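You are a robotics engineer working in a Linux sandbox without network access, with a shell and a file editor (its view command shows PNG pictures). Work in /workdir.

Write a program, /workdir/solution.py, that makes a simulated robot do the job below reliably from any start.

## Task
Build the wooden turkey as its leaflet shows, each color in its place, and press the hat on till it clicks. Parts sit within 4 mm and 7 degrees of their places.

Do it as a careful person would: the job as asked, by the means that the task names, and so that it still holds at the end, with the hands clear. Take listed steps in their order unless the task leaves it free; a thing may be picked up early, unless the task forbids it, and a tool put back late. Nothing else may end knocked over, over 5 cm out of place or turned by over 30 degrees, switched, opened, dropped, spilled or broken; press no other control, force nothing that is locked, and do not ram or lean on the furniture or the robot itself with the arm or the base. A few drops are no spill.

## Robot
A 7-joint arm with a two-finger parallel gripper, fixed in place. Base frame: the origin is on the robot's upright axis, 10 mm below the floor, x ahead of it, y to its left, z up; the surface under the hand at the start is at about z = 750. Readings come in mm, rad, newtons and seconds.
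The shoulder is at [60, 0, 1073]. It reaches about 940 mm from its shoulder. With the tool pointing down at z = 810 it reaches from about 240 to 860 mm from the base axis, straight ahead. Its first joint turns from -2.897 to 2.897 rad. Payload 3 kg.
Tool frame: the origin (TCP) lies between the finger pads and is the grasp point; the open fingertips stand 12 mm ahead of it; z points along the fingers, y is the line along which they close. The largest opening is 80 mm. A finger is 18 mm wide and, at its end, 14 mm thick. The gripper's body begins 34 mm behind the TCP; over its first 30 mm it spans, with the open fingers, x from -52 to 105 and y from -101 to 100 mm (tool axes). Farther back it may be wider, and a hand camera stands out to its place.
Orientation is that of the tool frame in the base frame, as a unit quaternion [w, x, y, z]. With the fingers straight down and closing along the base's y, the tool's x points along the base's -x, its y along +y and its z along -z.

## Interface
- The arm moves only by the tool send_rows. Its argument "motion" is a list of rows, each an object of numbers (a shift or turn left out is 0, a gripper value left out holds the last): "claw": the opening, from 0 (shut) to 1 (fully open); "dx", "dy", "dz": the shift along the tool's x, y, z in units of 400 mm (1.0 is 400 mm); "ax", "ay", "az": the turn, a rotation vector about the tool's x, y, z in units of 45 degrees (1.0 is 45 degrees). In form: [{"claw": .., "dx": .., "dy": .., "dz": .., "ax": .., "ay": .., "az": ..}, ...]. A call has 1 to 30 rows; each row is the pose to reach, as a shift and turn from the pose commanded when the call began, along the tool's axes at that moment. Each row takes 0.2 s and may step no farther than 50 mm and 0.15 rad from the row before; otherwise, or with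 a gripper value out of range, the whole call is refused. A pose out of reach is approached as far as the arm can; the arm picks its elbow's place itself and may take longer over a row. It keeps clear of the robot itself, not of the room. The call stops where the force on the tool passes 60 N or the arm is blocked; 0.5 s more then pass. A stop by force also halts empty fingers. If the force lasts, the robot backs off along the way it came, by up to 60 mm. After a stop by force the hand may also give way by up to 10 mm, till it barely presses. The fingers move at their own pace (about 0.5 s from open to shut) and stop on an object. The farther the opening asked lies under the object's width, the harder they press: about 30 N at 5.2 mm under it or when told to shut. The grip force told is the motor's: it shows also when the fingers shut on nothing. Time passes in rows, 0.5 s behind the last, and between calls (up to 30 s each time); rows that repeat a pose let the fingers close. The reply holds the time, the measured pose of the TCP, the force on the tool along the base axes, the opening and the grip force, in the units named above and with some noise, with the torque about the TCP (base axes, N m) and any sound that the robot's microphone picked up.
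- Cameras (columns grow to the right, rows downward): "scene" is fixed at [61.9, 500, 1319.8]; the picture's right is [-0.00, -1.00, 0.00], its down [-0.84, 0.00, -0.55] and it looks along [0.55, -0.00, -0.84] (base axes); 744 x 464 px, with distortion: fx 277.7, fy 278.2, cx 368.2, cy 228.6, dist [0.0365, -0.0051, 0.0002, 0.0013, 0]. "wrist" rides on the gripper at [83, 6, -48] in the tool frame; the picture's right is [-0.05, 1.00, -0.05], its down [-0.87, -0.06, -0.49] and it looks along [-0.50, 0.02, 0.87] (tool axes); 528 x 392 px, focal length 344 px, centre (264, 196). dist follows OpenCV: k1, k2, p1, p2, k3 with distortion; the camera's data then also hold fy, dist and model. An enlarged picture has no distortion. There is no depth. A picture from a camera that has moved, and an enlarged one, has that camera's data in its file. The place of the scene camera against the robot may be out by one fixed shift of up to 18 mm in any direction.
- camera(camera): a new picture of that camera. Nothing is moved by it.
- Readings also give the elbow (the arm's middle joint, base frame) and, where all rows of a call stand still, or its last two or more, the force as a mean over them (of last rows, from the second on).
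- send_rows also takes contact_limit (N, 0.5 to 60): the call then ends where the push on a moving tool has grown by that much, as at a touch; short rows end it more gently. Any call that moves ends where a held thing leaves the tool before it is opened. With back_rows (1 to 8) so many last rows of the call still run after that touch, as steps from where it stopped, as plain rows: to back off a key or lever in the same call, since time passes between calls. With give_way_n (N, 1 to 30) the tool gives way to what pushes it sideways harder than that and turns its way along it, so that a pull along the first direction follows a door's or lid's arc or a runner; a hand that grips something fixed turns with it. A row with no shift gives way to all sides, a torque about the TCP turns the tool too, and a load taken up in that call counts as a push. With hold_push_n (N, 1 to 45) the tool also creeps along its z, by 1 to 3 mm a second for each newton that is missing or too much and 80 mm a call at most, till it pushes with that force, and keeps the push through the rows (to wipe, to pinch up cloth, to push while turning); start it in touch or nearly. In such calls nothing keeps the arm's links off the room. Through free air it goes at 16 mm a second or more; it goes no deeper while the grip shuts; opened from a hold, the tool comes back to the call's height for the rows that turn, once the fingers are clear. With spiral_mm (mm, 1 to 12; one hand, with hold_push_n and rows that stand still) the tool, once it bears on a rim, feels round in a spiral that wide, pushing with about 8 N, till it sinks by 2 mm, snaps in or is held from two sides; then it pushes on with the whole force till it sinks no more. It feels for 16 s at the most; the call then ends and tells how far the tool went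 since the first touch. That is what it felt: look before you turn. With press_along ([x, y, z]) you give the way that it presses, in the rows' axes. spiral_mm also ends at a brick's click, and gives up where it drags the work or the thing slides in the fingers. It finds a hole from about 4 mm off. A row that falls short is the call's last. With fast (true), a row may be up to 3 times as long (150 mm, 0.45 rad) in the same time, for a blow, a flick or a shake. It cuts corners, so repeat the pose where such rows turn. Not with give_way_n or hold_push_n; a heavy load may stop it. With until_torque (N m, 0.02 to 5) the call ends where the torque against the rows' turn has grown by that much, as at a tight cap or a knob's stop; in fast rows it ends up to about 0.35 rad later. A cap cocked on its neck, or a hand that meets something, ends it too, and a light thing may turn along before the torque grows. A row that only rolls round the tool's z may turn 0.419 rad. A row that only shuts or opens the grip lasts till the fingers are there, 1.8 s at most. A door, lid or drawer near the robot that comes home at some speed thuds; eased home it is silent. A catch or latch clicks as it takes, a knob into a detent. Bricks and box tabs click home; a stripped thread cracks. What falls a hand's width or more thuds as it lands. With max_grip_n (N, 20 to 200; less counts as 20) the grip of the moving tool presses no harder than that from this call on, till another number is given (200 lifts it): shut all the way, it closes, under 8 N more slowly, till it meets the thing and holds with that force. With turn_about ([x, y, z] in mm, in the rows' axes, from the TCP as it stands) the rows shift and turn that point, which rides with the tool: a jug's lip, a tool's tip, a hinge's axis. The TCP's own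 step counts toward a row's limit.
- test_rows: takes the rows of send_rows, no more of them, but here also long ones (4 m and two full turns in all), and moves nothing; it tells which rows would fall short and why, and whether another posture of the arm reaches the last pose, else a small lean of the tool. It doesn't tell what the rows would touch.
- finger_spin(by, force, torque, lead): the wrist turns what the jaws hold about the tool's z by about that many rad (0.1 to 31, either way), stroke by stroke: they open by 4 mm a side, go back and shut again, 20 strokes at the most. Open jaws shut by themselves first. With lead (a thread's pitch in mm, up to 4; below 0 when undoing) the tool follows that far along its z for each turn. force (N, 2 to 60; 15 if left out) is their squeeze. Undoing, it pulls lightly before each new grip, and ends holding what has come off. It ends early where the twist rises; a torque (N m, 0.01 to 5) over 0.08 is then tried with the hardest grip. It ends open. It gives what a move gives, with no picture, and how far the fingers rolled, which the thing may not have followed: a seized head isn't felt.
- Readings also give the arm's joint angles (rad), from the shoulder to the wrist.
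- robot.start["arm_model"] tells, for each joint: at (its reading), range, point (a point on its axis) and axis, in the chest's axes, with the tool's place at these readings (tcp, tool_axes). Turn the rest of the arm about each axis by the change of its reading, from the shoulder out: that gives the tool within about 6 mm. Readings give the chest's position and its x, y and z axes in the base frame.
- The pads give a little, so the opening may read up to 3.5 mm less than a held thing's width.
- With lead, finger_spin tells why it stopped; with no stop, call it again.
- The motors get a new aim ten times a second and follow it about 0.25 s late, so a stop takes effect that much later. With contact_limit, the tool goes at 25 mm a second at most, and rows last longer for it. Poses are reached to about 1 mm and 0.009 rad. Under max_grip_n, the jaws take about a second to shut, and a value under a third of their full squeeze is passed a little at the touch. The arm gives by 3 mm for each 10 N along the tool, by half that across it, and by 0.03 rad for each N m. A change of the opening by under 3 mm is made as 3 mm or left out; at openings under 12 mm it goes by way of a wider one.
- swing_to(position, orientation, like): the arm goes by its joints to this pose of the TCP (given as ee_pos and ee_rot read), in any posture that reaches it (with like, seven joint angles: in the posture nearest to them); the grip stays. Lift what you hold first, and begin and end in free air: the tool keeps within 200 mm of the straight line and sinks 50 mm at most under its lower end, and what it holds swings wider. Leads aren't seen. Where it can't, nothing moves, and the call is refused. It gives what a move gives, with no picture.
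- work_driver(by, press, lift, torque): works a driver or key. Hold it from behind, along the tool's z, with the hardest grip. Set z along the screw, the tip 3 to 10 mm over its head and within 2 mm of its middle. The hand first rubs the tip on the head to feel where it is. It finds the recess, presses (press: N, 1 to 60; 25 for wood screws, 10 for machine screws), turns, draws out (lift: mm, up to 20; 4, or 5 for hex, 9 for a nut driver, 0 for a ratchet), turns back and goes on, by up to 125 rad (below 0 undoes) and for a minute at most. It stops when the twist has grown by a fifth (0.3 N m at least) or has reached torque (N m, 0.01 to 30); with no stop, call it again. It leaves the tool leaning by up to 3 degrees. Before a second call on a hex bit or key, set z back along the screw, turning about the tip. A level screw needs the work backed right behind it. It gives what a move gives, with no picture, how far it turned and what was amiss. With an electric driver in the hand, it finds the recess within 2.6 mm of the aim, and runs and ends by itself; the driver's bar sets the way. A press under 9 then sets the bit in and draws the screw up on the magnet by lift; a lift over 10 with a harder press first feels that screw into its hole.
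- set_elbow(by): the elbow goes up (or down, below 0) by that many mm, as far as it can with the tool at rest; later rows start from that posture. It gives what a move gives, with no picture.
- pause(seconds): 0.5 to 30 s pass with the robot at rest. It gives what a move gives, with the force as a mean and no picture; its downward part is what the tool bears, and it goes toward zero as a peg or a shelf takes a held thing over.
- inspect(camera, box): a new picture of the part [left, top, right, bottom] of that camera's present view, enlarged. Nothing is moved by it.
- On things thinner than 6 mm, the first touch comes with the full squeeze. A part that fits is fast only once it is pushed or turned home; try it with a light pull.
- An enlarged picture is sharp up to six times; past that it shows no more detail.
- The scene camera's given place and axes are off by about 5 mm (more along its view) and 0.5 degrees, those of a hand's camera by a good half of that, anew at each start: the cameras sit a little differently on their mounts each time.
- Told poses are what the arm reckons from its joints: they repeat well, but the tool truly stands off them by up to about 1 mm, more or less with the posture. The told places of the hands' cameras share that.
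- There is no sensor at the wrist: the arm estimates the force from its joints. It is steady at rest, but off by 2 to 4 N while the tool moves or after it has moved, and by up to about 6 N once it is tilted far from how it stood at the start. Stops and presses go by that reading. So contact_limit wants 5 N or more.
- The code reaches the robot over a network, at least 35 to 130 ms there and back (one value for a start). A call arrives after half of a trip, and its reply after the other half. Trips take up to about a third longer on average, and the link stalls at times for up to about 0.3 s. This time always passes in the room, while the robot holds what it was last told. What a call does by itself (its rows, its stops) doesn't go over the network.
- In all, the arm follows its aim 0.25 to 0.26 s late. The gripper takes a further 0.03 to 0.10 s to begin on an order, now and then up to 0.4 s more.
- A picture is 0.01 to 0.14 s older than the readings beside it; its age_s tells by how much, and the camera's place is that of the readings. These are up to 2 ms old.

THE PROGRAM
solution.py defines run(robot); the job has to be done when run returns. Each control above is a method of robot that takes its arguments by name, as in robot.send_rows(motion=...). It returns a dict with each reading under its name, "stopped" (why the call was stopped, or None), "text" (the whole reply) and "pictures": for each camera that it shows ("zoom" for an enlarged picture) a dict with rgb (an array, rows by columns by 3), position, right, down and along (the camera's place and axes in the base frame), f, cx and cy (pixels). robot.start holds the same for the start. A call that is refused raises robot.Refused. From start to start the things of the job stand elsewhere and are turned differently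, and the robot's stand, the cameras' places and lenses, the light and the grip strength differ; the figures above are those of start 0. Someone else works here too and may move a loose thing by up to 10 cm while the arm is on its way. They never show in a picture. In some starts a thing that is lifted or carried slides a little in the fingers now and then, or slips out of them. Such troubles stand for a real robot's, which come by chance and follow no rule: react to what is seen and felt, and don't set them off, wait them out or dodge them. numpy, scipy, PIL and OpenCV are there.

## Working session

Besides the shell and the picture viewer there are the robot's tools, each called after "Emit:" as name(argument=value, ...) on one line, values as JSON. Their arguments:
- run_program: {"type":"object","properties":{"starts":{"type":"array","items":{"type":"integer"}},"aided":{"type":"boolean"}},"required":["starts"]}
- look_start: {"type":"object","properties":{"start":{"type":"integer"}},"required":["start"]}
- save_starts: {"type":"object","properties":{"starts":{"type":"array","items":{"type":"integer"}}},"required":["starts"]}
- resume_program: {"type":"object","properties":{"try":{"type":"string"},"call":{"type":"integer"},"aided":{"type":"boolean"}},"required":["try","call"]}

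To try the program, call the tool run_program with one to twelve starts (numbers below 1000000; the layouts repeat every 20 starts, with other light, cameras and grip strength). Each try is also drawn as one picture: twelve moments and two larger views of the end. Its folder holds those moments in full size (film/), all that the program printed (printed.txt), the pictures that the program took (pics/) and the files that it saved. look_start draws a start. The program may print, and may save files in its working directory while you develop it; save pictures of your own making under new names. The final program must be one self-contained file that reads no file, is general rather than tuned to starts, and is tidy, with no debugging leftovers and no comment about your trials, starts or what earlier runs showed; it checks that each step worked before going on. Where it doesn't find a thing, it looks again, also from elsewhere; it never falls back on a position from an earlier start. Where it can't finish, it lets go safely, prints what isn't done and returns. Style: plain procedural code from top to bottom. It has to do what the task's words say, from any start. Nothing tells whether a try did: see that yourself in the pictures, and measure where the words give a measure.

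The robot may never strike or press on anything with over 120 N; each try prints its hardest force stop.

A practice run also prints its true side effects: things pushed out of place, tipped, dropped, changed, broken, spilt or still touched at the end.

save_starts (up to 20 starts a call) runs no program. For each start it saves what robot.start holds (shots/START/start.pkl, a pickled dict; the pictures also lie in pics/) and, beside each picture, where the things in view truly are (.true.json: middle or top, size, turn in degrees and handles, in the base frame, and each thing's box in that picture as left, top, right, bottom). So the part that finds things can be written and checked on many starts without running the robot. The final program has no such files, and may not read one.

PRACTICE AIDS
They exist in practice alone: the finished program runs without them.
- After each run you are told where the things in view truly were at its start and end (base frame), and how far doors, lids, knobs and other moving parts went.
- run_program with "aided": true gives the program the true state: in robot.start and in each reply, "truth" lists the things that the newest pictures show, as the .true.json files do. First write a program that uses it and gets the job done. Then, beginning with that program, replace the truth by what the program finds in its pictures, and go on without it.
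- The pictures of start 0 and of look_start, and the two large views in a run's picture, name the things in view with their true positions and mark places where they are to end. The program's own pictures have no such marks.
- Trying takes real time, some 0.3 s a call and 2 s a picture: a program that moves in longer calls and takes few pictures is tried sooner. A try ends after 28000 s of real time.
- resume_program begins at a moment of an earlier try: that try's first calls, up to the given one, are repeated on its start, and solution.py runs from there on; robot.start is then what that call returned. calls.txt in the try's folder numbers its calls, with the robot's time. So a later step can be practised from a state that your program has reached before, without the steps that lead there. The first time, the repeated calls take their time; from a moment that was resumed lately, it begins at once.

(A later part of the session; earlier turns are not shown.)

```bash
cd /workdir && cat dev/src/5_plan.py
```

```text
# ---------------------------------------------------------------- choosing grasps

HOVER = 60.0  # how far from a grasp or a place the hand pauses
ABOVE = 50.0  # from how much higher it comes down to there with a part
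NEAR = 32.0  # how far over its seat a part is lined up
EASY = 7.0  # for a move that costs less, no detour is looked for
SLACK = 8.0  # how much wider than a part the fingers open


def grasp_shapes(kind):
    """Ways to hold a kind of part, but for turns about its own axis: (cost, tool's pose in the part)."""
    def hold(height, turned, back):
        return shift(0, 0, height * W["scale"]) @ turned @ shift(0, 0, back) @ turn(y=180)

    if kind in BLADES:
        tip, widest = BLADES[kind][-1][1], max(BLADES[kind])[1]
        by_faces = [(cost + (a / 50) ** 2, hold(tip - 18, turn(y=a), back))
                    for a in range(-45, 46, 15) for cost, back in ((0, 5), (0.4, 14), (0.9, 18))]
        slants = ((1, 0, 3), (1.2, 23, 3), (1.8, 34, 7), (4, 45, 11))[:4 if kind == "wing" else 1]
        by_edges = [(cost, hold(widest - slant / 9, turn(y=a) @ turn(x=b) @ turn(z=90), back))
                    for cost, slant, back in slants for a in {-slant, slant} for b in np.linspace(-88, 88, 17)]
        return by_faces + by_edges
    if kind == "head":
        by_neck = [(0, hold(41, turn(y=a * side), 5)) for a in (55, 62, 70, 90) for side in (-1, 1)]
        return by_neck + [(0.5, hold(BALL, turn(y=a), 4)) for a in range(-90, 91, 10)]
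    if kind == "hat":
        by_crown = [(abs(a) / 20, shift(0, 0, apply(turn(y=a), FINGER_PIECES[0])[:, 2].max()) @ hold(4.5, turn(y=a), 0))
                    for a in range(-90, 91, 15)]
        return by_crown + [(3, hold(1.5, turn(y=a), 3)) for a in range(135, 226, 15)]
    by_stem = [(2.5, hold(31, turn(y=a), 9 + abs(a) / 8)) for a in (-15, 0, 15)]
    return [(0, hold(13.5, turn(y=a), 4)) for a in range(-180, 180, 15)] + by_stem


def squared(part):
    """A part's pose as it will be between the fingers, which set right a slight lean."""
    pose = part["pose"]
    return shift(pose[:3, 3]) @ turn(z=heading(pose[:, 0])) if lean(pose) < 5 else pose


def tool_on(part, grasp):
    """The tool's pose for a grasp, lifted where the fingertips would meet the ground."""
    tool = squared(part) @ grasp
    tips = apply(tool, box((-9, 9), (-38, -20, 20, 38), (12,)))
    return shift(0, 0, np.clip((ground(tips) + 0.8 - tips[:, 2]).max(), 0, 12)) @ tool


def grasps(part):
    """The grasps that a part offers where it is: (cost, shape, tool's pose in the part, width), cheap first."""
    kind, pose, cloud = part["kind"], squared(part), shape(part["kind"])["cloud"]
    rolls = (0, 180)
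    if kind not in BLADES:
        rolls = range(0, 360, 20) if lean(pose) < 15 else heading(pose[2]) + np.array(rolls)
    found = []
    for (cost, grasp), roll in itertools.product(grasp_shapes(kind), rolls):
        grasp = turn(z=roll) @ grasp
        if (pose @ grasp)[2, 2] > -0.25:
            continue
        local = apply(inverse(tool_on(part, grasp)) @ pose, cloud)
        between = local[(np.abs(local[:, 0]) < 9) & (np.abs(local[:, 2] - 2) < 8.5), 1]
        if len(between) > 3 and gap_to(W["hand"], local) > 3:
            lopsided = (between.min() + between.max()) / 2
            grasp = grasp @ shift(0, lopsided, 0)
            found.append((cost + lopsided ** 2 / 4, grasp, inverse(pose) @ tool_on(part, grasp), np.ptp(between)))
    return sorted(found, key=lambda entry: entry[0])


def way_out(pose):
    """The way in which a part leaves a place: along its axis, or straight up where it lies."""
    return pose[:3, 2] if lean(pose) < 66 else np.array([0.0, 0.0, 1.0])


def ways_clear(part, pose, out, around):
    """Shifts that take a part so far out of a place that it can be lifted straight up: a long one and the least."""
    cloud = cloud_of(dict(part, pose=pose))[::2, None] + np.outer(range(0, 130, 10), (0, 0, 1))
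    length = NEAR
    while out[2] < 0.99 and length < 95 and around.query(cloud + out * length, distance_upper_bound=9)[0].min() < 9:
        length += 7
    return [out * far for far in sorted({max(length, HOVER), length}, reverse=True)]


def stop_cost(tool, opening, ways, around, known):
    """How good a pose is for taking or leaving a part. Returns a cost, the joints and the way out."""
    label = np.round(np.r_[tool[:3].ravel() * 20, opening / 4, ways[0]]).astype(int).tobytes()
    if label in known:
        return known[label]
    known[label] = (np.inf, None, None)
    room = hand_room(tool, opening, around)
    joints = posture_for(tool) if room > 1.5 else None
    if joints is None or arm_room(joints, around) < 5:
        return known[label]
    worst = strain(joints)[0]
    for choice in ([tool[:3, 2] * -HOVER], ways):
        for way in choice:
            hover = shift(way) @ tool
            path = [shift(way / 2) @ tool] + [raised(hover, hover[2, 3] + rise) for rise in (0, 25, ABOVE)]
            there = posture_for(path[-1], joints)
            gap = 0 if there is None else min(hand_room(pose, opening, around) for pose in path)
            if gap > 1.5:
                room, worst = min(room, gap), max(worst, strain(there)[0])
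                break
        else:
            return known[label]
    known[label] = (0.03 * max(0, 11 - room) ** 2 + 0.35 * worst + 1 + tool[2, 2], joints, way)
    return known[label]


def sight_cost(kind, tool, goal, around):
    """How badly the camera sees the lower end of a held part while that is lined up."""
    ray = (tool @ W["camera"] - goal)[:3, 3]
    line = apply(goal, (0, 0, NEAR)) + np.outer(np.linspace(0.1, 0.9, 20), ray)
    end_on = max(0, 30 - angle_between(ray, goal[:3, 2])) * (kind != "head")
    return (end_on / 8) ** 2 + 1.5 * (around.query(line, distance_upper_bound=10)[0].min() < 10)


def best_move(part, places, around, known, limit=np.inf):
    """The best way to bring a part to one of some places (cost, base, pose in the base), or None."""
    best, held = None, part is W["held"]
    goals = [base["pose"] @ within if base else within for _, base, within in places]
    ways = [ways_clear(part, goal, way_out(goal if place[1] else np.eye(4)), around)
            for goal, place in zip(goals, places)]
    own_ways = ways_clear(part, part["pose"], way_out(squared(part)), around)
    for cost, grasp, in_part, width in [(0, None, inverse(W["in hand"]), W["opening"] + 1)] if held else grasps(part):
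        if cost >= limit:
            break
        take = (0, None, None) if held else stop_cost(squared(part) @ in_part, width + SLACK, own_ways, around, known)
        for index, (extra, base, within) in enumerate(places):
            tool, total = goals[index] @ in_part, cost + take[0] + extra
            if total < limit and base:
                total += sight_cost(part["kind"], tool, goals[index], around)
            if total < limit:
                leave = stop_cost(tool, width + SLACK, ways[index], around, known)
                if total + leave[0] < limit:
                    limit = total + leave[0]
                    best = {"cost": limit, "part": part, "grasp": grasp, "width": width, "place": index,
                            "base": base, "within": within, "take": take[1:], "leave": leave[1:]}
    return best


def free_spots(part, count=4):
    """Roomy, flat spots within easy reach."""
    spots = GRID[::5, ::5].reshape(-1, 3)
    spots = spots[np.abs(np.linalg.norm(spots, axis=1) - 570) < 130]
    rims = ground(spots[:, None] + lathe(((45, 0),), 8)) - W["table"]
    spots = spots[(np.abs(rims - RACK_TOP * W["scale"]) < 1).all(1)]
    tall = surroundings(part, *of_kind("rack")).data
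    room = cKDTree(tall[:, :2]).query(spots[:, :2])[0]
    chosen = []
    while len(chosen) < count and room.max(initial=0) > 32:
        chosen.append(spots[room.argmax()])
        room[np.linalg.norm(spots - chosen[-1], axis=1) < 110] = 0
    return chosen


def waiting_places(part):
    """Where a part can be left to be taken anew: places where it stands, and failing these, where it lies."""
    kind, spots = part["kind"], free_spots(part)
    if kind in ("hat", "pumpkin"):
        tips = [tip for tip in ((25, 60) if kind == "pumpkin" else (25, 112)) if tip < lean(part["pose"]) - 30]
        standing = [(3, None, resting(kind, turn(z=a), spot)) for spot in spots for a in range(0, 360, 40)]
        lying = [(tip / 15, None, resting(kind, turn(z=a) @ turn(x=tip) @ turn(z=roll - heading(part["pose"][2])), spot))
                 for spot in spots for a in range(0, 360, 40) for tip in tips for roll in (90,)]
        return standing, lying
    loose = cKDTree(np.vstack([cloud_of(other) for other in of_kind(*KIT) if other is not part] + [W["clutter"]]))
    standing = [(3, holder, turn(z=a)) for holder in of_kind("holder") for a in (0, 180)
                if loose.query(cloud_of(dict(part, pose=holder["pose"] @ turn(z=a))))[0].min() > 7]
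    lying = [(0, None, resting(kind, turn(z=heading(spot) + a - heading(part["pose"][:, 2])) @ part["pose"], spot))
             for spot in spots for a in (135, 180, 225) if lean(part["pose"]) > 60]
    return standing, lying


def plan_for(part, base, within, direct=False):
    """The next move for a part on its way to its place, or None."""
    step = {"head": 360, "hat": 20, "pumpkin": 20}.get(part["kind"], 180)
    places = [(0, base, within @ turn(z=a)) for a in range(0, 360, step)]
    around, known = surroundings(part), {}
    best = best_move(part, places, around, known)
    if direct or best and best["cost"] < EASY:
        return best
    (standing, lying), weighed = waiting_places(part), set()
    while True:
        detour = best_move(part, standing, around, known, best["cost"] if best else np.inf)
        if not detour or detour["place"] in weighed:
            return detour or best or best_move(part, lying, around, known)
        weighed.add(detour["place"])
        cost, stand, pose = standing[detour["place"]]
        onward = best_move(dict(part, pose=stand["pose"] @ pose if stand else pose), places, around, known)
        standing[detour["place"]] = (max(cost, 1 + onward["cost"]) if onward else np.inf, stand, pose)


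def showing_poses():
    """Two poses, turned against each other, in which the fixed camera sees the held part from the side."""
    lens, around, choices = W["lenses"]["scene"], surroundings(W["held"]), []
    for aside, radius, side, lead in itertools.product(range(-40, 41, 20), (430, 560), (0, 180), (-25, 0, 25)):
        spot = apply(turn(z=heading(W["body bearing"]) + aside), (radius, 0, W["table"] + 290))
        ray = eye(lens)[:3, 3] - spot
        facing = shift(spot) @ turn(z=heading(ray) + 90) @ turn(x=105 + angle_between(ray, np.array([0, 0, 1])))
        poses = [facing @ turn(y=lead + a) @ turn(z=side) for a in (-35, 35)]
        cost = np.linalg.norm(ray) / 300
        for pose in poses:
            seen = in_frame(lens, project(lens, corners_of(dict(W["held"], pose=pose @ W["in hand"]))), 25).all()
            joints = posture_for(pose) if seen and cost < np.inf else None
            if joints is None or not swing_is_free(joints, joints, around):
                cost = np.inf
                continue
            points = arm_at(joints)[1]
            arm = cKDTree(np.vstack([np.linspace(points[1], points[3], 8), np.linspace(points[3], points[5], 8)]))
            cover = max(0, 170 - arm.query(spot + np.outer(np.linspace(0, 1, 30), ray))[0].min())
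            cost += cover / 10 + strain(joints)[0] + np.abs(joints - W["joints"]).max() / 3 + pose[2, 2]
        choices.append((cost, poses))
    cost, poses = min(choices, key=lambda choice: choice[0])
    return poses if cost < np.inf else []


def leaflet_steps(colours):
    """The steps of the leaflet in their order; each lists its places as (kind, colour, base, pose in the base)."""
    steps, head = [], next(part for part in W["parts"] if part["kind"] == "head")
    for kind in ("large", "small", "wing", "head"):
        y, angles = ROWS[kind]
        places = sorted(zip(angles, colours.get(kind, KIT[kind])), key=lambda place: -abs(place[0]))
        steps.append([(kind, colour, W["body"], sized(slot_frame(y, angle))) for angle, colour in places])
    steps.append([("hat", "black", head, sized(shift(0, 0, HAT_SEAT)))])
    steps.append([("pumpkin", colour, peg, np.eye(4)) for colour, peg in zip(colours["pumpkin"], W["pegs"])])
    return steps
```

```bash
cd /workdir && cat dev/src/6_work.py dev/dbg.py
```

```text
# ---------------------------------------------------------------- handling parts

LOOSE, RIDING, FLAT = (3, 3, 0.7, 1.5, 1.5, 4), (1, 1, 1, 2, 2, 2), (4, 4, 0.5, 0.1, 0.1, 2)


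def place_at(thing, pose):
    thing["pose"] = pose
    if thing["base"]:
        thing["within"] = inverse(thing["base"]["pose"]) @ pose
    known_things()


def follow(thing, pictures, reach, spread, rise=1):
    """Fits anew a thing that may have shifted or risen by so much. False where it is seen to be gone."""
    others, poses = neighbours(thing, thing["pose"]), [thing["pose"] @ shift(0, 0, z) for z in range(0, rise, 3)]
    if sum(len(outline(thing, picture, 160, blockers(picture, others))[0]) for picture in pictures) < 20:
        return True
    starts = (thing["pose"], search(thing, pictures, poses, reach, 1.4, 1.2, others)[0][1])
    fits = [refine(dict(thing, pose=pose), pictures, spread, others, reaches=(3, 2, 1.2)) for pose in starts]
    pose, share = fits[int(fits[1][1] > fits[0][1] + 0.05)]
    if share > 0.4:
        place_at(thing, pose)
    return share > 0.4


def close_pictures(robot, spot, radius, bearing, ways=((-55, 38), (0, 22), (55, 38))):
    views = [view_pose(spot, bearing + aside, slant, 150 + 1.2 * radius) for aside, slant in ways]
    return look_from(robot, views, ball(spot, radius, 8))


def turkey_pictures(robot, aside):
    return close_pictures(robot, key_of(W["body"]) + (0, 0, 15), 135, heading(W["body"]["pose"][:, 1]) + aside,
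                          ((-60, 36), (0, 40), (60, 36), (180, 22)))


def examine(robot, part):
    """Finds from near just how a loose part stands or lies."""
    pictures = close_pictures(robot, middle_of(part), shape(part["kind"])["radius"] + 15, heading(middle_of(part)))
    others, poses = neighbours(part, part["pose"]), [part["pose"]]
    if part["kind"] == "head" and lean(part["pose"]) > 15:
        pivot = sized(shift(0, 0, BALL))
        level = part["pose"] @ pivot @ turn(z=heading(part["pose"][2]))
        poses += [level @ turn(y=tip) @ turn(z=roll) @ inverse(pivot) for tip in (-10, 0, 10) for roll in range(0, 360, 15)]
    rough = search(part, pictures, poses, 6, 2, 1.5, others)[:4]
    merit, pose = max((settle(part, pose, pictures) for _, pose in rough), key=lambda fit: fit[0])
    if merit < 0.35:
        raise RuntimeError(f"the {name_of(part)} is not where it was")
    place_at(part, pose)
    for holder in of_kind("holder"):
        if 20 < distance(holder["pose"], pose) < 120:
            follow(holder, pictures, 4, FLAT)


def fetch(robot, plan):
    """Takes hold of a part and lifts it out of where it is."""
    part, width, (joints, way) = plan["part"], plan["width"], plan["take"]
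    set_grip(robot, width + SLACK)
    travel(robot, tool_on(part, plan["grasp"]) @ shift(0, 0, -HOVER), joints)
    W["retreat"] = W["aim"]
    for back in (32, 0):
        if not follow(part, [look(robot, corners_of(part))], 4, LOOSE):
            raise RuntimeError(f"the {name_of(part)} is not under the hand")
        move(robot, tool_on(part, plan["grasp"]) @ shift(0, 0, -back), 3 + back / 3, contact_limit=9)
    off = apply(inverse(W["tool"]), W["aim"][:3, 3]) * (1, 0, 1)
    set_grip(robot, 0)
    if not max(1.5, width - 4.5) < W["opening"] < width + 3:
        raise RuntimeError(f"the fingers missed the {name_of(part)}")
    W.update({"held": part, "in hand": shift(off) @ inverse(W["aim"]) @ squared(part),
              "retreat": shift(way) @ W["aim"], "unsure": False, "misses": 0})
    part["base"] = part["seat"] = None
    move(robot, shift(unit(way) * SLOT_DEPTH) @ W["aim"], 3, contact_limit=20)
    move(robot, W["retreat"], 15)
    check_hold(look(robot, ball(middle_of(part), shape(part["kind"])["radius"] + 8, 8)), -0.03)


def check_hold(picture, margin=0.06):
    """Sees how the held part sits between the fingers; it may have slid or turned there."""
    part, tool, picture = W["held"], W["tool"], dict(picture, load=[])
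    others = neighbours(part, part["pose"])
    spread = (0.7, 0.3, 0.7, 0.7, 2, 0.7) if W["opening"] < 7 else (1, 0.5, 1, 2, 2, 2)
    slips = [tool @ shift(x, 0, z) @ turn(y=a) @ W["in hand"]
             for x in (-4, 0, 4) for z in (-4, 0, 4, 8) for a in range(-16, 17, 4)]
    if part["kind"] == "head":
        slips += [part["pose"] @ turn(z=a) for a in range(-24, 25, 6)]
    starts = [part["pose"]] + [pose for _, pose in search(part, [picture], slips, probe=1.5, others=others)[:2]]
    fits = [refine(dict(part, pose=pose), [picture], spread, others, tool) for pose in starts]
    pose, share = max(fits, key=lambda fit: fit[1] + 0.08 * (fit is fits[0]))
    if share > max(0.6, refine(part, [picture], (0.01,) * 6, others, reaches=(1.2,))[1] + margin):
        W["unsure"] |= np.linalg.norm(corners_of(part) - corners_of(dict(part, pose=pose)), axis=1).max() > 2.5
        part["pose"], W["in hand"] = pose, inverse(tool) @ pose


def measure_hold(robot):
    """Shows the held part to the fixed camera too, since one view can't tell a slide from a turn.
    Two poses of the hand tell the part's place in it from the error in that camera's place."""
    part, sights = W["held"], []
    radius, W["retreat"] = shape(part["kind"])["radius"], None
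    for tool in showing_poses():
        travel(robot, tool)
        near = dict(look(robot, corners_of(part)), load=[])
        check_hold(near)
        W["unsure"] &= bool(sights)
        far = dict(look(robot, ball(middle_of(part), radius + 30, 8), "scene"), load=[])
        rough = search(part, [far], [W["tool"] @ turn(y=a) @ W["in hand"] for a in range(-24, 25, 4)], 34, 2)
        pose, share = max((refine(dict(part, pose=pose), [far], (5, 5, 5, 1, 5, 1), frame=W["tool"])
                           for _, pose in rough[:3]), key=lambda fit: fit[1])
        sights += [(near, part["pose"]), (far, pose)] * int(share > 0.45)
    W["unsure"] &= len(sights) == 4
    if W["unsure"] or len(sights) < 4:
        return
    values, held = np.zeros(12), W["in hand"]
    matches = [(found, pose) for picture, pose in sights for found in match(dict(part, pose=pose), [picture], 1.5, ())]

    def errors_of(v):
        return np.concatenate([misfit([found], found[0]["tool"] @ nudge(v) @ held @ inverse(pose),
                                      nudge(v[6:]) if found[0]["fixed"] else W["mount"]) for found, pose in matches])

    loose = 1 if W["opening"] < 7 else 4
    for width in (40, 6, 2):
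        values = solve(errors_of, values, (8, 0.5, 8, loose, 8, loose, 12, 12, 12, 0.5, 0.5, 0.5),
                       np.concatenate([found[4] for found, _ in matches]), width)
    W["in hand"] = nudge(values) @ held
    part["pose"] = W["tool"] @ W["in hand"]


def check_base(robot, base, pictures):
    """Sees the held part and what it is to go on in one picture, so that the camera's errors cancel.
    The picture joins the given ones, which were taken since the last touch."""
    seen = base if not base or base["kind"] == "holder" else W["body"]
    points = [corners_of(thing) for thing in (W["held"], base) if thing and thing is not W["body"]]
    pictures.append(look(robot, np.vstack(points + [ball(key_of(W["body"]), 65, 8)] * (seen is W["body"]))))
    check_hold(pictures[-1])
    if seen and not follow(seen, pictures, 8, FLAT if seen is W["body"] else (0.4,) * 6):
        raise RuntimeError(f"the {name_of(seen)} is not where it was")
    if base and base["kind"] == "head":
        follow(base, pictures, 3, RIDING)


def press(robot, out, force, **options):
    """Presses the held part toward its seat, and eases off again."""
    if force > 45:
        try_move(robot, shift(-out * force / 2.5) @ W["aim"], 1, contact_limit=force)
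    else:
        along = (-out @ W["aim"][:3, :3]).tolist()
        note(robot.send_rows(motion=[{"dz": 0.0}] * 15, hold_push_n=force, press_along=along, **options))
    for _ in range(4):
        push = W["force"] @ out
        if push < 5:
            break
        try_move(robot, shift(out * max(1, 0.2 * push)) @ W["aim"], 2)
    W["aim"] = W["tool"]


def goal_of(plan):
    return plan["base"]["pose"] @ plan["within"] if plan["base"] else plan["within"]


def to_go(plan):
    return goal_of(plan)[:3, 3] - plan["part"]["pose"][:3, 3]


def over(plan, way):
    return shift(way) @ goal_of(plan) @ inverse(W["in hand"])


def line_up(robot, plan, out, pictures):
    """Brings the held part just over its seat, by sight. Tells whether all is ready to set it in."""
    for _ in range(3):
        if not try_move(robot, over(plan, out * NEAR), 5, contact_limit=9):
            return False
        check_base(robot, plan["base"], pictures)
        if W["unsure"] or np.linalg.norm(to_go(plan) + out * NEAR) < 2:
            break
    return not W["unsure"]


def set_in(robot, plan, out):
    """Lowers the held part into its seat, a little aside after a miss. Tells whether it is home."""
    base, W["clicked"] = plan["base"], False
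    aside = ((0, 0), (0, 0), (0, 1.6), (0, -1.6), (2.5, 0), (-2.5, 0))[W["misses"] % 6]
    seat = shift(to_go(plan) + goal_of(plan)[:3, :2] @ aside + W["tool"][:3, 3] - W["aim"][:3, 3]) @ W["aim"]
    if try_move(robot, shift(out * (NEAR - 5)) @ seat, 2, contact_limit=7):
        try_move(robot, shift(-out) @ seat, 1.2, contact_limit=7)
    short = -to_go(plan) @ out
    if not base:
        return short < 12
    if 3 < short < SLOT_DEPTH + 3 and out[2] > 0.95:
        press(robot, out, 12, spiral_mm=4)
    elif 2 < short < 17:
        try_move(robot, shift(-out * short) @ W["aim"], 1.2, contact_limit=11)
    if base["kind"] == "head":
        for force in (44, 56):
            if not W["clicked"] and -to_go(plan) @ out < 4.5:
                press(robot, out, force)
        return W["clicked"]
    if base is W["body"] and -to_go(plan) @ out < 3.5:
        check_base(robot, base, [])
    return -to_go(plan) @ out < 3.5 and np.linalg.norm(to_go(plan)) < 7


def put(robot, plan):
    """Brings the held part to a place, sets it in and lets it go. Keeps hold of it where that fails."""
    part, base, (joints, way), pictures = W["held"], plan["base"], plan["leave"], []
    out, W["retreat"] = unit(way), None
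    travel(robot, raised(over(plan, way), over(plan, way)[2, 3] + ABOVE), joints)
    check_base(robot, base, pictures)
    if W["unsure"]:
        return
    W["retreat"] = W["aim"]
    move(robot, over(plan, way), 5, contact_limit=12)
    W["retreat"] = W["aim"]
    if line_up(robot, plan, out, pictures) and set_in(robot, plan, out):
        let_go(robot, plan["width"])
        if base and base["kind"] != "holder":
            part.update(base=base, seat=(base, plan["within"]))
        place_at(part, goal_of(plan))
    else:
        W.update(unsure=True, misses=W["misses"] + 1)
        back = max(np.linalg.norm(way), NEAR + 12) + to_go(plan) @ out
        try_move(robot, shift(out * back) @ W["aim"], 3, contact_limit=20)


def let_go(robot, width):
    W.update(held=None, retreat=W["aim"] @ shift(0, 0, -HOVER))
    set_grip(robot, width + SLACK)
    move(robot, W["aim"] @ shift(0, 0, -25), 4, contact_limit=12)
    move(robot, W["retreat"], 15)
    W["retreat"] = None


def put_aside(robot):
    part = W["held"]
    for places in waiting_places(part):
        plan = best_move(part, places, surroundings(part), {})
        if plan:
            return put(robot, plan)
    raise RuntimeError(f"there is no room to put the {name_of(part)} down")


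# ---------------------------------------------------------------- the job

def is_home(part):
    """Whether a part sits as it should in the seat that it was put in."""
    if not part["base"] or part["pose"] is None:
        return False
    off = shift(0, 0, -15) @ inverse(part["seat"][1]) @ part["within"] @ shift(0, 0, 15)
    return np.linalg.norm(off[:3, 3]) < 2.7 and lean(off) < 6


def sits_in(part, place):
    return is_home(part) and part["base"] is place[2] and distance(part["seat"][1], place[3]) < 1


def open_places(places):
    return [place for place in places if not any(sits_in(part, place) for part in W["parts"])]


def next_move(parts, place):
    for direct in (True, False):
        plans = [plan for plan in (plan_for(part, *place[2:], direct) for part in parts) if plan]
        best = min(plans, key=lambda plan: plan["cost"], default=None)
        if best and (best["cost"] < EASY or not direct):
            return best
    raise RuntimeError(f"no way was found to bring a {place[1]} {place[0]} to its place")


def advance(robot, place):
    """Moves a part to a place, or to where it can be taken better."""
    if W["held"]:
        if W["unsure"]:
            measure_hold(robot)
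        if (W["held"]["kind"], W["held"]["colour"]) != place[:2] or W["misses"] > 5:
            return put_aside(robot)
        return put(robot, next_move([W["held"]], place))
    parts = [part for part in of_kind(place[0]) if part["colour"] == place[1] and not is_home(part)]
    parts = [part for part in parts if part["base"]] or parts
    if not parts:
        raise RuntimeError(f"no {place[1]} {place[0]} was found")
    part = parts[0] if len(parts) == 1 else next_move(parts, place)["part"]
    if not part["base"]:
        examine(robot, part)
    plan = next_move([part], place)
    stand = plan["base"]
    if stand and stand["kind"] == "holder":
        if not follow(stand, close_pictures(robot, middle_of(stand), 35, heading(middle_of(stand))), 8, FLAT):
            raise RuntimeError("a holder is not where it was")
    fetch(robot, plan)
    if not W["unsure"]:
        put(robot, plan)


def check_turkey(robot):
    """Looks the turkey over, twice where something seems amiss, and notes how each part sits on it."""
    pictures, mounted = [], [part for part in W["parts"] if part["seat"]]
    for aside in (0, 28):
        pictures += turkey_pictures(robot, aside)
        if not follow(W["body"], pictures, 10, FLAT):
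            raise RuntimeError("the body is not where it was")
        for part in mounted:
            part["base"], part["within"] = part["seat"]
        for part in mounted:
            known_things()
            if part["pose"] is None or not follow(part, pictures, 3, (2.5, 2.5, 2, 3, 3, 3), 22):
                part["pose"] = part["base"] = None
        if all(is_home(part) for part in mounted):
            break
    for part in mounted:
        part["seat"] = part["seat"] if part["base"] else None


def build(robot, steps):
    due = []
    for step in steps:
        due += step
        for _ in range(10 + 3 * len(step)):
            if not open_places(due):
                break
            advance(robot, open_places(due)[0])
            if not open_places(due):
                check_turkey(robot)
        if open_places(due):
            raise RuntimeError("a part does not stay in its place")


def back_off(robot):
    """Gets the hand clear after some trouble."""
    note(robot.pause(seconds=1.0))
    if not W["held"] and W["reply"]["grasp_force"] > 5:
        set_grip(robot, max(13, W["opening"] + 7))
    if W["retreat"] is not None:
        try_move(robot, W["retreat"], 4, contact_limit=25)
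    W.update(retreat=None, unsure=True)


def look_again(robot, offset):
    """Goes over the whole table for what has moved or fallen."""
    pictures = survey(robot, offset)
    for thing in of_kind("body") + of_kind("rack") + of_kind(*KIT):
        if thing is not W["held"] and not thing["base"]:
            merit, pose = settle(thing, thing["pose"], best_views(pictures, middle_of(thing)))
            place_at(thing, pose if merit > 0.45 else None)
    if W["body"]["pose"] is None and not find(W["body"], pictures):
        raise RuntimeError("the body was not found")
    if len(of_kind("rack")) < 2:
        find_racks(pictures)
    check_turkey(robot)
    for part in W["parts"]:
        if part["pose"] is None:
            find(part, pictures)


def run(robot):
    wake(robot)
    steps, troubles = [], (RuntimeError, ValueError, robot.Refused)
    for attempt in range(16):
        try:
            if attempt:
                back_off(robot)
            if steps:
                look_again(robot, (0, 7, -7)[attempt % 3])
            else:
                steps = leaflet_steps(take_stock(robot))
            build(robot, steps)
            return print("The turkey is built.")
        except troubles as trouble:
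            print("Trouble:", trouble)
    try:
        back_off(robot)
        if W["held"]:
            put_aside(robot)
    except troubles as trouble:
        print("Trouble:", trouble)
    left = [f"{colour} {kind}" for kind, colour, _, _ in open_places(sum(steps, []))]
    print("Not done:", ", ".join(left) if steps else "the whole turkey")


# ======== dev wrapper
import pickle,time,traceback,copy,sys
np.set_printoptions(precision=2,suppress=True,linewidth=200)
LOG=open('log.txt','w');RECF=open('rec.pkl','wb');NP=[0];TROUBLES=[0];MAXT=3
def L(*a): print(f"[{W.get('reply',{}).get('time',0):.0f}|{time.process_time():.0f}]",*a,file=LOG,flush=True)
def snap(): return dict(W,shapes={},lenses=None,clutter=None,reply=None)
def dpose(a,b):
    d=inverse(a)@b;return np.r_[d[:3,3],np.degrees(rotation_vector(d))].round(1)
def wrap(name):
    def deco(g):
        f=globals()[name];globals()[name]=lambda *a,**k:g(f,*a,**k)
    return deco
TRUTH=[None]
@wrap('look')
def _(f,robot,*a,**k):
    p=f(robot,*a,**k);p['n']=NP[0];NP[0]+=1
    pickle.dump((dict(p,maps={},rgb=cv2.imencode('.jpg',p['rgb'],[1,97,cv2.IMWRITE_JPEG_SAMPLING_FACTOR,cv2.IMWRITE_JPEG_SAMPLING_FACTOR_444])[1]),snap(),TRUTH[0],[x.name for x in traceback.extract_stack() if x.name not in('_','<lambda>')][-4:]),RECF);RECF.flush();return p
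@wrap('note')
def _(f,reply,target=None):
    a=f(reply,target)
    extra={k:v for k,v in reply.items() if k not in KEYS0 and not k.startswith('stopped')}
    if target is not None and (reply['stopped'] or np.linalg.norm(W['force'])>6 or distance(target,W['tool'])>1.3) or extra and reply['time']>0:
        L('   mv',None if target is None else (W['tool'][:3,3]-target[:3,3]).round(1),'F',W['force'],reply['stopped'] and reply['stopped'][:70],extra or '')
    return a
KEYS0={'time',"joints allow a turn about the tool's z of",'ee_pos','ee_rot','wrist_force','ft_torque','gripper_width','grasp_force','joint angles','elbow','chest position','chest axes','stopped','text','pictures','truth','mean force','mean_force'}
@wrap('find')
def _(f,t,P):
    r=f(t,P);L('find',t['kind'],t['colour'],round(t['merit'],2),r and (middle_of(t).round(),round(lean(t['pose']))));return r
SH=[]
@wrap('refine')
def _(f,*a,**k):
    r=f(*a,**k);SH.append(round(float(r[1]),2));return r
@wrap('follow')
def _(f,t,P,*a):
    p0=t['pose'];SH.clear();r=f(t,P,*a);L('  follow',name_of(t),[p['n'] for p in P],SH,dpose(p0,t['pose']),'' if r else 'NO');return r
@wrap('check_hold')
def _(f,p,*a):
    p0=W['held']['pose'];SH.clear();r=f(p,*a);L('  hold',p['n'],SH,dpose(p0,W['held']['pose']),'w',W['opening'],'UNSURE'*int(W['unsure']));return r
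def terr():
    h=W['held']
    if not TRUTH[0] or not h: return ''
    t=min(TRUTH[0],key=lambda t:np.linalg.norm(t['centre']-middle_of(h)))
    return f"true-est {((t['centre']-middle_of(h))@W['tool'][:3,:3]).round(1)} tilt {t['tilt']} {lean(h['pose']):.1f}"
@wrap('measure_hold')
def _(f,robot):
    p0=W['in hand'];f(robot);L('MEASURE',NP[0]-1,SH[-3:],dpose(np.eye(4),W['in hand']@inverse(p0)),terr(),'UNSURE'*int(W['unsure']))
@wrap('set_in')
def _(f,robot,plan,out):
    e=terr();r=f(robot,plan,out);L('  set_in',r,(-to_go(plan)@goal_of(plan)[:3,:3]).round(1),e);return r
@wrap('examine')
def _(f,robot,t):
    p0=t['pose'];SH.clear();f(robot,t);L('EXAMINE',name_of(t),NP[0]-1,SH,dpose(p0,t['pose']),'at',middle_of(t).round(1),'lean',round(lean(t['pose']),1))
@wrap('fetch')
def _(f,robot,m):
    T=tool_on(m['part'],m['grasp']);L('FETCH call',CALLS[0],name_of(m['part']),'cost',round(m['cost'],1),'w',round(m['width'],1),'tilt',round(180-lean(T)),'to',m['base'] and m['base']['kind']);f(robot,m)
@wrap('put')
def _(f,robot,m):
    save();L('PUT call',CALLS[0],name_of(m['part']),'cost',round(m['cost'],1),'to',m['base'] and m['base']['kind']);f(robot,m)
@wrap('advance')
def _(f,*a):
    save();L('ADV call',CALLS[0]);f(*a)
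@wrap('let_go')
def _(f,robot,*a):
    L('  release F',W['force']);f(robot,*a)
@wrap('take_stock')
def _(f,robot):
    if 'ans' not in W: W['ans']=f(robot)
    print(' '.join(''.join(c[0] for c in v) for v in W['ans'].values()),round(W['scale'],3));pickle.dump(dict(W,shapes={}),open('w0.pkl','wb'));return W['ans']
def save(): pickle.dump(dict(W,shapes={},lenses={k:dict(v,rgb=v['rgb'].shape) for k,v in W['lenses'].items()},reply=None),open(f'w_{CALLS[0]}.pkl','wb'))
class Stop(BaseException): pass
_print=print
def print(*a,**k):
    _print(*a,**k)
    if a and a[0]=='Trouble:':
        L('TROUBLE call',CALLS[0],a[1],[x.name+':'+str(x.lineno) for x in traceback.extract_tb(sys.exc_info()[2]) if x.name not in('_','<lambda>')]);TROUBLES[0]+=1
        if TROUBLES[0]>=MAXT: raise Stop()
CALLS=[0]
@wrap('run')
def _(f,robot0):
    class R:
        start=robot0.start;Refused=robot0.Refused
        def __getattr__(s,k):
            g=getattr(robot0,k)
            def h(**kw):
                CALLS[0]+=1
                try: r=g(**kw)
                except robot0.Refused as e: CALLS[0]-=1;L('REFUSED',k,str(e)[:200],kw.get('position'),kw.get('like'));raise
                if k=='inspect': TRUTH[0]=r.get('truth')
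                if 'hold_push_n' in kw: L('  PUSH',kw['hold_push_n'],' | '.join(l for l in r['text'].split('\n') if not l.startswith(('joint','chest','elbow','ee_rot','time'))))
                return r
            return h
    try: f(R())
    except Stop: pass
    except Exception: print(traceback.format_exc()[-700:])
    L('END')

RESUME=None
@wrap('wake')
def _(f,robot):
    if not RESUME: return f(robot)
    W.clear();W.update(pickle.load(open(f'/workdir/runs/{RESUME[0]}/w_{RESUME[1]}.pkl','rb')));[v.update(rgb=np.zeros(v['rgb'],np.uint8)) for v in W['lenses'].values()];CALLS[0]=RESUME[1];W['reply']={};note(robot.pause(seconds=.5))
```

```bash
cd /workdir && cp -r dev/src bak/src_ctx5_start && dev/build.sh dev/dbg.py && python -c "import ast;ast.parse(open('solution.py').read())" && cat dev/why.py dev/t_plan.py dev/common.py dev/res.sh dev/lg.sh dev/show.py dev/ed.py; ls runs | tail -30
```

```text
from common import *
def loadw(s):
    if s.isdigit(): w,ans=pickle.load(open(f'dev/w_{s}.pkl','rb'))
    else: w=pickle.load(open(f'runs/{s}/w0.pkl','rb'));ans=w['ans']
    W.clear();W.update(w);W['shapes']={}
    for g,(x,y) in zip(W['pegs'],PEGS): g['within']=sized(shift(x,y,PLATE_TOP))
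    r=W['arm']['range']
    if r[0,0]<-2.77: r+=(.06,-.06);r[2]=(-1.1,1.1);r[3,0]=.62
    return leaflet_steps(ans)
def mount_upto(steps,k):
    for kind,col,base,within in sum(steps[:k],[]):
        p=[p for p in W['parts'] if p['kind']==kind and p['colour']==col and not p['base']][0];p.update(base=base,within=within)
    known_things()
def culprit(tool,op,part):
    res=[(hand_room(tool,op,cKDTree(np.zeros((1,3)))),'ground/fence'),(hand_room(tool,op,cKDTree(W['clutter']))+.01,'clutter')]
    for t in known_things(part):
        if t['kind']!='rack': res.append((hand_room(tool,op,cKDTree(apply(t['pose'],shape('large')['cloud']*(.78,0,1)) if t['kind']=='large' and t['base'] else cloud_of(t)))+.02,t['kind']))
    r=min(res);return f"{r[1]}{r[0]:.0f}"
def why(tool,op,ways,part,around):
    c=stop_cost(tool,op,ways,around,{})[0]
    if c<np.inf: return f'OK{c:.1f}'+culprit(tool,op,part)
    if hand_room(tool,op,around)<=1.5: return 'hit '+culprit(tool,op,part)
    j=posture_for(tool)
    if j is None: return 'reach'
    if arm_room(j,around)<5: return f'arm{arm_room(j,around):.0f}'
    for tag,way in (('back',tool[:3,2]*-HOVER),('out',ways[-1])):
        h=shift(way)@tool
        if posture_for(raised(h,h[2,3]+50),j) is None: return tag+' reach'
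        for k,p in enumerate([shift(way/2)@tool]+[raised(h,h[2,3]+r) for r in (0,25,50)]):
            if hand_room(p,op,around)<=1.5: return f'{tag}{k} '+culprit(p,op,part)
def table(part,place,take=True,leave=True):
    around=surroundings(part)
    for cost,grasp,G,w in grasps(part):
        s=f"c{cost:.1f} w{w:.0f} z{G[:3,2].round(2)} x{G[:3,0].round(1)} "
        if take: s+='| '+why(squared(part)@G,w+SLACK,ways_clear(part,part['pose'],way_out(squared(part)),around),part,around)
        if leave:
            goal=place[2]['pose']@place[3];s+=f' | {180-lean(goal@G):.0f} '+why(goal@G,w+SLACK,ways_clear(part,goal,way_out(goal),around),part,around)
        print(s)
from common import *
for s in sys.argv[1:]:
    if s.isdigit(): w,ans=pickle.load(open(f'dev/w_{s}.pkl','rb'))
    else: w=pickle.load(open(f'runs/{s}/w0.pkl','rb'));ans=w['ans']
    W.clear();W.update(w);W['shapes']={};t0=time.time();out=''
    for g,(x,y) in zip(W['pegs'],PEGS): g['within']=sized(shift(x,y,PLATE_TOP))
    r=W['arm']['range']
    if r[0,0]<-2.77: r+=(.06,-.06);r[2]=(-1.1,1.1);r[3,0]=.62
    for step in leaflet_steps(ans):
        for place in step:
            kind,col,base,within=place
            for k in range(4):
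                parts=[p for p in W['parts'] if p['kind']==kind and p['colour']==col and not p['base']]
                try: m=next_move([p for p in parts if p['pose'] is not None],place)
                except RuntimeError:
                    out+=f' {kind[:2]}:FAIL';parts[0].update(base=base,within=within);known_things();break
                p=m['part'];T=tool_on(p,m['grasp']);G=inverse(squared(p))@T
                goal=m['base']['pose']@m['within'] if m['base'] else m['within']
                out+=f" {kind[:2]}{'' if m['base'] is base else '*'}:{m['cost']:.1f}"+(f"(w{m['width']:.0f},{180-lean(T):.0f},{180-lean(goal@G):.0f},{hand_room(goal@G,m['width']+SLACK,surroundings(p)):.0f})" if kind not in('large',) or m['cost']>4 else '')
                p['pose']=goal
                if m['base'] is base: p.update(base=base,within=m['within']);break
    print(s,out,round(time.time()-t0),flush=True)
import sys,pickle,time; sys.path.insert(0,'/workdir/dev')
import lib
from lib import *
from mont import mont
np.set_printoptions(precision=2,suppress=True,linewidth=180)
def reset():
    W.clear();W.update(shapes={},scale=.96,mount=np.eye(4),neutral=np.array([-.06,-.03,4.65]))
def rough_neutral(pics):
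    t=np.vstack([tone_of(cv2.resize(p['rgb'][:290],None,fx=.2,fy=.2,interpolation=cv2.INTER_AREA)).reshape(-1,3) for p in pics])
    s=t[:,0]+t[:,1];lo,hi=np.percentile(s,(2,12));W['neutral']=np.median(t[(s>lo)&(s<hi)],0)
def draw(p,things,k=1,crop=None,others=()):
    im=cv2.resize(p['rgb'],None,fx=k,fy=k,interpolation=cv2.INTER_CUBIC);im=np.clip(im*(120/im.mean()),0,255).astype(np.uint8)
    for t in things:
        if t['pose'] is None: continue
        X,n,tn=outline(t,p,120,blockers(p,others))
        for q in project(p,X): cv2.circle(im,tuple(np.int32(((q+.5)*k-.5)*16)),14,(0,255,0),-1,shift=4)
    if crop:
        c=project(p,middle_of(things[0]))*k;im=cv2.getRectSubPix(im,(crop,crop),(float(c[0]),float(c[1])))
    return im
def true_pose(t): return shift(t['centre'][0],t['centre'][1],t['foot_top_z'][0])@turn(z=t['yaw'])
def ortho(P,F,hx,hy,res=1.0,rows=300):
    X=np.stack(np.meshgrid(np.arange(-hx,hx+1e-6,res),-np.arange(-hy,hy+1e-6,res)),-1);X=np.dstack([X,np.zeros(X.shape[:2])]);X=apply(F,X)
    best=np.full(X.shape[:2],-1.);im=np.zeros(X.shape[:2]+(3,),np.uint8)
    for p in P:
        u=project(p,X);ok=in_frame(p,u)&(u[...,1]<rows);w=unit(eye(p)[:3,3]-X)@F[:3,2]*ok
        v=cv2.remap(p['rgb'],u.astype(np.float32),None,cv2.INTER_CUBIC);m=(w>best)&ok;im[m]=v[m];best[m]=w[m]
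    return im
def load(s):
    tr,o,st=pickle.load(open(f'/workdir/runs/010_start{s}/survey.pkl','rb'));reset()
    body,w=pickle.load(open(f'/workdir/dev/cal_{s}.pkl','rb'));W.update(w)
    return tr,[picture_from(x[2],x[1],80) for x in o],body
import glob
def stock(s):
    f=sorted(glob.glob(f'/workdir/runs/*_start{s}/stock.pkl'))[-1];REC,st,w,ans=pickle.load(open(f,'rb'))
    W.clear();W.update(w)
    return [dict(p,rgb=cv2.imdecode(p['rgb'],1),tool=T,joints=q,load=[]) for p,T,q in REC],st,ans
def survey_of(P):
    z=[abs(p['f']-W['lens']['f'])>1 for p in P];i=z.index(True);return [p for p,k in zip(P[i:],z[i:]) if not k]
def recs(run):
    f=open(f'/workdir/runs/{run}/rec.pkl','rb');R=[]
    while True:
        try: R.append(pickle.load(f))
        except Exception: return R
def use(r):
    p,w,tr,st=r;W.clear();W.update(w);return dict({'load':[],'fixed':False},**dict(p,rgb=cv2.imdecode(p['rgb'],1),maps={}))
def state(run,call):
    W.clear();W.update(pickle.load(open(f'/workdir/runs/{run}/w_{call}.pkl','rb')));[v.update(rgb=np.zeros(v['rgb'],np.uint8)) for v in W.get('lenses',{}).values()]
def dpose(a,b):
    d=inverse(a)@b;return np.r_[d[:3,3],np.degrees(rotation_vector(d))].round(1)
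#!/bin/bash
cd /workdir; dev/build.sh dev/dbg.py; echo "RESUME=('$1',$2)" >> solution.py; [ -n "$3" ] && cat $3 >> solution.py; true
#!/bin/bash
# lg.sh run [from to]  (sim seconds)
awk -v a=${2:-0} -v b=${3:-99999} '{t=substr($1,2)+0; if(t>=a&&t<=b)print}' /workdir/runs/$1/log.txt | sed -E "s/\{\"joints allow[^]]*\]\}//; s/  +/ /g; s/\[ /[/g; s/ \]/]/g" | cut -c1-${4:-260}
# show.py run cols scale n n n... : pictures with the overlay of the state before the fit (negative n: no overlay)
from common import *
R=recs(sys.argv[1]);ims=[]
for a in sys.argv[4:]:
    n=abs(int(a));p=use(R[n]);th=[t for t in known_things() if t['kind'] not in('leaflet','rack')]
    im=draw(p,[],1)
    if a[0]!='-':
      for t in th:
        X,_,_=outline(t,p,80,blockers(p,[o for o in th if o is not t]))
        for q in project(p,X): cv2.circle(im,tuple(np.int32(q*16)),12,(0,255,0),-1,shift=4)
    cv2.putText(im,f"{n} {R[n][3][-2]}/{R[n][3][-1]}",(4,16),0,.5,(255,255,0),1);ims.append(im)
mont(ims,'view/s.png',int(sys.argv[2]),float(sys.argv[3]))
def sub(n,a,b):
    import glob
    f=glob.glob(f'/workdir/dev/src/{n}_*.py')[0] if isinstance(n,int) else n
    s=open(f).read();assert s.count(a)==1,(f,a,s.count(a));open(f,'w').write(s.replace(a,b))
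def fn(name,text):
    """replace a top-level function"""
    import glob,re
    for f in glob.glob('/workdir/dev/src/*.py'):
        s=open(f).read();m=re.search(r'^def '+name+r'\(.*?(?=^\S|\Z)',s+'',re.S|re.M)
        if m:
            e=re.search(r'\n[^\s)]',s[m.start():]);end=m.start()+1+e.start() if e else len(s)
            old=s[m.start():end];tail=old[len(old.rstrip('\n')):]
            open(f,'w').write(s[:m.start()]+(text.strip('\n')+tail if text else '')+s[end:]);return
    raise KeyError(name)
010_start29
011_start24
011_start29
012_start50
012_start51
013_start50
013_start52
013_start53
013_start54
013_start55
013_start56
013_start57
013_start58
013_start59
014_start54
014_start56
015_start53
015_start54
015_start56
015_start57
016_start54
017_start54
018_start54
019_start54
020_start54
021_start40
021_start41
021_start42
021_start43
021_start44
```

Emit:
run_program(starts=[40,42,44], aided=true)

```text
start 40: the program ran to its end; ended at 840 s after 612 calls; force stops 0; side effects: turkey wing1 on the floor; picture: runs/022_start40/film.png
truly, at the start (base frame, mm): turkey body middle [423.0, 422.0, 800.0], turned 125.0 degrees; large orange feather middle [235.0, 598.0, 820.0], turned -48.0 degrees; large red feather middle [340.0, 635.0, 820.0], turned -48.0 degrees; large yellow feather middle [225.0, 763.0, 820.0], turned -48.0 degrees; large orange feather middle [283.0, 699.0, 820.0], turned -48.0 degrees; large red feather middle [177.0, 662.0, 820.0], turned -48.0 degrees; small green feather middle [565.0, 264.0, 801.0], turned -60.0 degrees; small green feather middle [58.0, 598.0, 801.0], turned -49.0 degrees; small cream feather middle [723.0, 218.0, 801.0], turned -40.0 degrees; small cream feather middle [689.0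, 266.0, 801.0], turned -54.0 degrees; turkey wing middle [639.0, 335.0, 791.0], turned 127.0 degrees; turkey wing middle [537.0, 69.0, 791.0], turned 133.0 degrees; turkey head middle [673.0, 172.0, 771.0], turned 133.0 degrees; orange pumpkin middle [161.0, 480.0, 775.0], turned 57.0 degrees; white pumpkin middle [455.0, 146.0, 775.0], turned 1.0 degrees; turkey hat middle [622.0, 101.0, 770.0], turned -26.0 degrees
truly, at the end (base frame, mm): turkey body middle [423.0, 423.0, 800.0], turned 125.0 degrees; large orange feather middle [355.0, 431.0, 881.0], turned -55.0 degrees; large red feather middle [334.0, 460.0, 853.0], turned -55.0 degrees; large yellow feather middle [380.0, 392.0, 891.0], turned -55.0 degrees; large orange feather middle [430.0, 327.0, 853.0], turned 125.0 degrees; large red feather middle [409.0, 356.0, 881.0], turned 125.0 degrees; small green feather middle [415.0, 393.0, 870.0], turned -55.0 degrees; small green feather middle [435.0, 365.0, 854.0], turned -55.0 degrees; small cream feather middle [392.0, 426.0, 870.0], turned 125.0 degrees; small cream feather middle [373.0, 453.0, 854.0], turned 125.0 degrees; turkey wing middle [469.0, 372.0, 824.0], turned 125.0 degrees; turkey wing middle [413.0, 537.0, 12.0], turned 142.0 degrees; turkey head middle [702.0, 123.0, 769.0], turned 172.0 degrees; orange pumpkin middle [161.0, 480.0, 775.0], turned 57.0 degrees; white pumpkin middle [472.0, 133.0, 775.0], turned 0.0 degrees; turkey hat middle [638.0, 84.0, 770.0], turned -27.0 degrees
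oryor ggcc ow 0.982
Trouble: the dark wing is not where it was
Trouble: no dark wing was found
Trouble: no dark wing was found

start 42: the program ran to its end; ended at 618 s after 462 calls; force stops 0; side effects: turkey large0 is still touched; picture: runs/022_start42/film.png
truly, at the start (base frame, mm): turkey body middle [651.0, 110.0, 787.0], turned -164.0 degrees; large red feather middle [466.0, 442.0, 807.0], turned -77.0 degrees; large orange feather middle [485.0, 363.0, 807.0], turned -77.0 degrees; large yellow feather middle [551.0, 504.0, 807.0], turned -77.0 degrees; large red feather middle [589.0, 347.0, 807.0], turned -77.0 degrees; large orange feather middle [570.0, 425.0, 807.0], turned -77.0 degrees; small cream feather middle [752.0, -154.0, 789.0], turned -74.0 degrees; small green feather middle [753.0, -242.0, 789.0], turned 103.0 degrees; small green feather middle [693.0, -88.0, 789.0], turned -69.0 degrees; small cream feather middle [344.0, 467.0, 789.0], turned -75.0 degrees; turkey wing middle [632.0, -145.0, 779.0], turned -78.0 degrees; turkey wing middle [538.0, -290.0, 779.0], turned 99.0 degrees; turkey head middle [633.0, -398.0, 751.0], turned -70.0 degrees; white pumpkin middle [594.0, -254.0, 764.0], turned 115.0 degrees; orange pumpkin middle [368.0, 318.0, 764.0], turned -21.0 degrees; turkey hat middle [701.0, -257.0, 760.0], turned 56.0 degrees
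truly, at the end (base frame, mm): turkey body middle [650.0, 109.0, 787.0], turned -165.0 degrees; large red feather middle [466.0, 442.0, 807.0], turned -77.0 degrees; large orange feather middle [588.0, 42.0, 838.0], turned 15.0 degrees; large yellow feather middle [552.0, 503.0, 807.0], turned -77.0 degrees; large red feather middle [736.0, 86.0, 838.0], turned -165.0 degrees; large orange feather middle [463.0, 155.0, 743.0], turned -155.0 degrees; small cream feather middle [752.0, -154.0, 789.0], turned -74.0 degrees; small green feather middle [753.0, -242.0, 789.0], turned 103.0 degrees; small green feather middle [693.0, -88.0, 789.0], turned -69.0 degrees; small cream feather middle [345.0, 467.0, 789.0], turned -75.0 degrees; turkey wing middle [538.0, -290.0, 779.0], turned 99.0 degrees; turkey head middle [633.0, -398.0, 751.0], turned -70.0 degrees; orange pumpkin middle [368.0, 317.0, 764.0], turned -21.0 degrees; large feather rack middle [465.0, 400.0, 751.0], turned -77.0 degrees; small feather rack middle [632.0, -186.0, 751.0], turned -77.0 degrees; turkey leaflet middle [898.0, 153.0, 873.0], turned -79.0 degrees
royro cggc wo 0.92
Trouble: the orange large slipped out of the fingers
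Trouble: a move fell short (stopped in row 11: the force on the tool changed by as much as was asked; the commanded pose now lies on the row's line, as far along as the tool got)
Trouble: the fingers missed the orange large

start 44: the program ran to its end; ended at 718 s after 515 calls; force stops 0; side effects: turkey small0 is still touched; picture: runs/022_start44/film.png
truly, at the start (base frame, mm): turkey body middle [423.0, 499.0, 790.0], turned -120.0 degrees; large red feather middle [290.0, 646.0, 810.0], turned -31.0 degrees; large orange feather middle [217.0, 688.0, 810.0], turned -31.0 degrees; large yellow feather middle [145.0, 731.0, 810.0], turned -31.0 degrees; large red feather middle [129.0, 623.0, 810.0], turned -31.0 degrees; large orange feather middle [202.0, 579.0, 810.0], turned -31.0 degrees; small green feather middle [613.0, 302.0, 791.0], turned 165.0 degrees; small cream feather middle [658.0, 403.0, 791.0], turned -17.0 degrees; small green feather middle [701.0, 167.0, 791.0], turned -15.0 degrees; small cream feather middle [48.0, 545.0, 791.0], turned -31.0 degrees; turkey wing middle [605.0, 382.0, 782.0], turned -34.0 degrees; turkey wing middle [761.0, 348.0, 782.0], turned -25.0 degrees; turkey head middle [756.0, 272.0, 762.0], turned 159.0 degrees; orange pumpkin middle [169.0, 469.0, 766.0], turned -136.0 degrees; white pumpkin middle [692.0, 341.0, 766.0], turned 89.0 degrees; turkey hat middle [575.0, 218.0, 761.0], turned 26.0 degrees
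truly, at the end (base frame, mm): turkey body middle [424.0, 499.0, 790.0], turned -120.0 degrees; large red feather middle [508.0, 544.0, 843.0], turned -120.0 degrees; large orange feather middle [490.0, 514.0, 870.0], turned -120.0 degrees; large yellow feather middle [466.0, 474.0, 880.0], turned -120.0 degrees; large red feather middle [443.0, 435.0, 870.0], turned 60.0 degrees; small green feather middle [613.0, 302.0, 791.0], turned 165.0 degrees; small cream feather middle [658.0, 404.0, 791.0], turned -17.0 degrees; small green feather middle [483.0, 553.0, 915.0], turned -120.0 degrees; small cream feather middle [48.0, 545.0, 791.0], turned -31.0 degrees; turkey wing middle [605.0, 382.0, 782.0], turned -34.0 degrees; turkey wing middle [761.0, 348.0, 782.0], turned -25.0 degrees; turkey head middle [758.0, 272.0, 762.0], turned 172.0 degrees; orange pumpkin middle [169.0, 469.0, 766.0], turned -136.0 degrees; white pumpkin middle [692.0, 341.0, 766.0], turned 89.0 degrees; turkey hat middle [575.0, 219.0, 761.0], turned 26.0 degrees; turkey leaflet middle [602.0, 706.0, 873.0], turned -31.0 degrees
royro gcgc ow 0.967
Trouble: a move fell short (None)
Trouble: a move fell short (None)
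Trouble: a move fell short (None)
```

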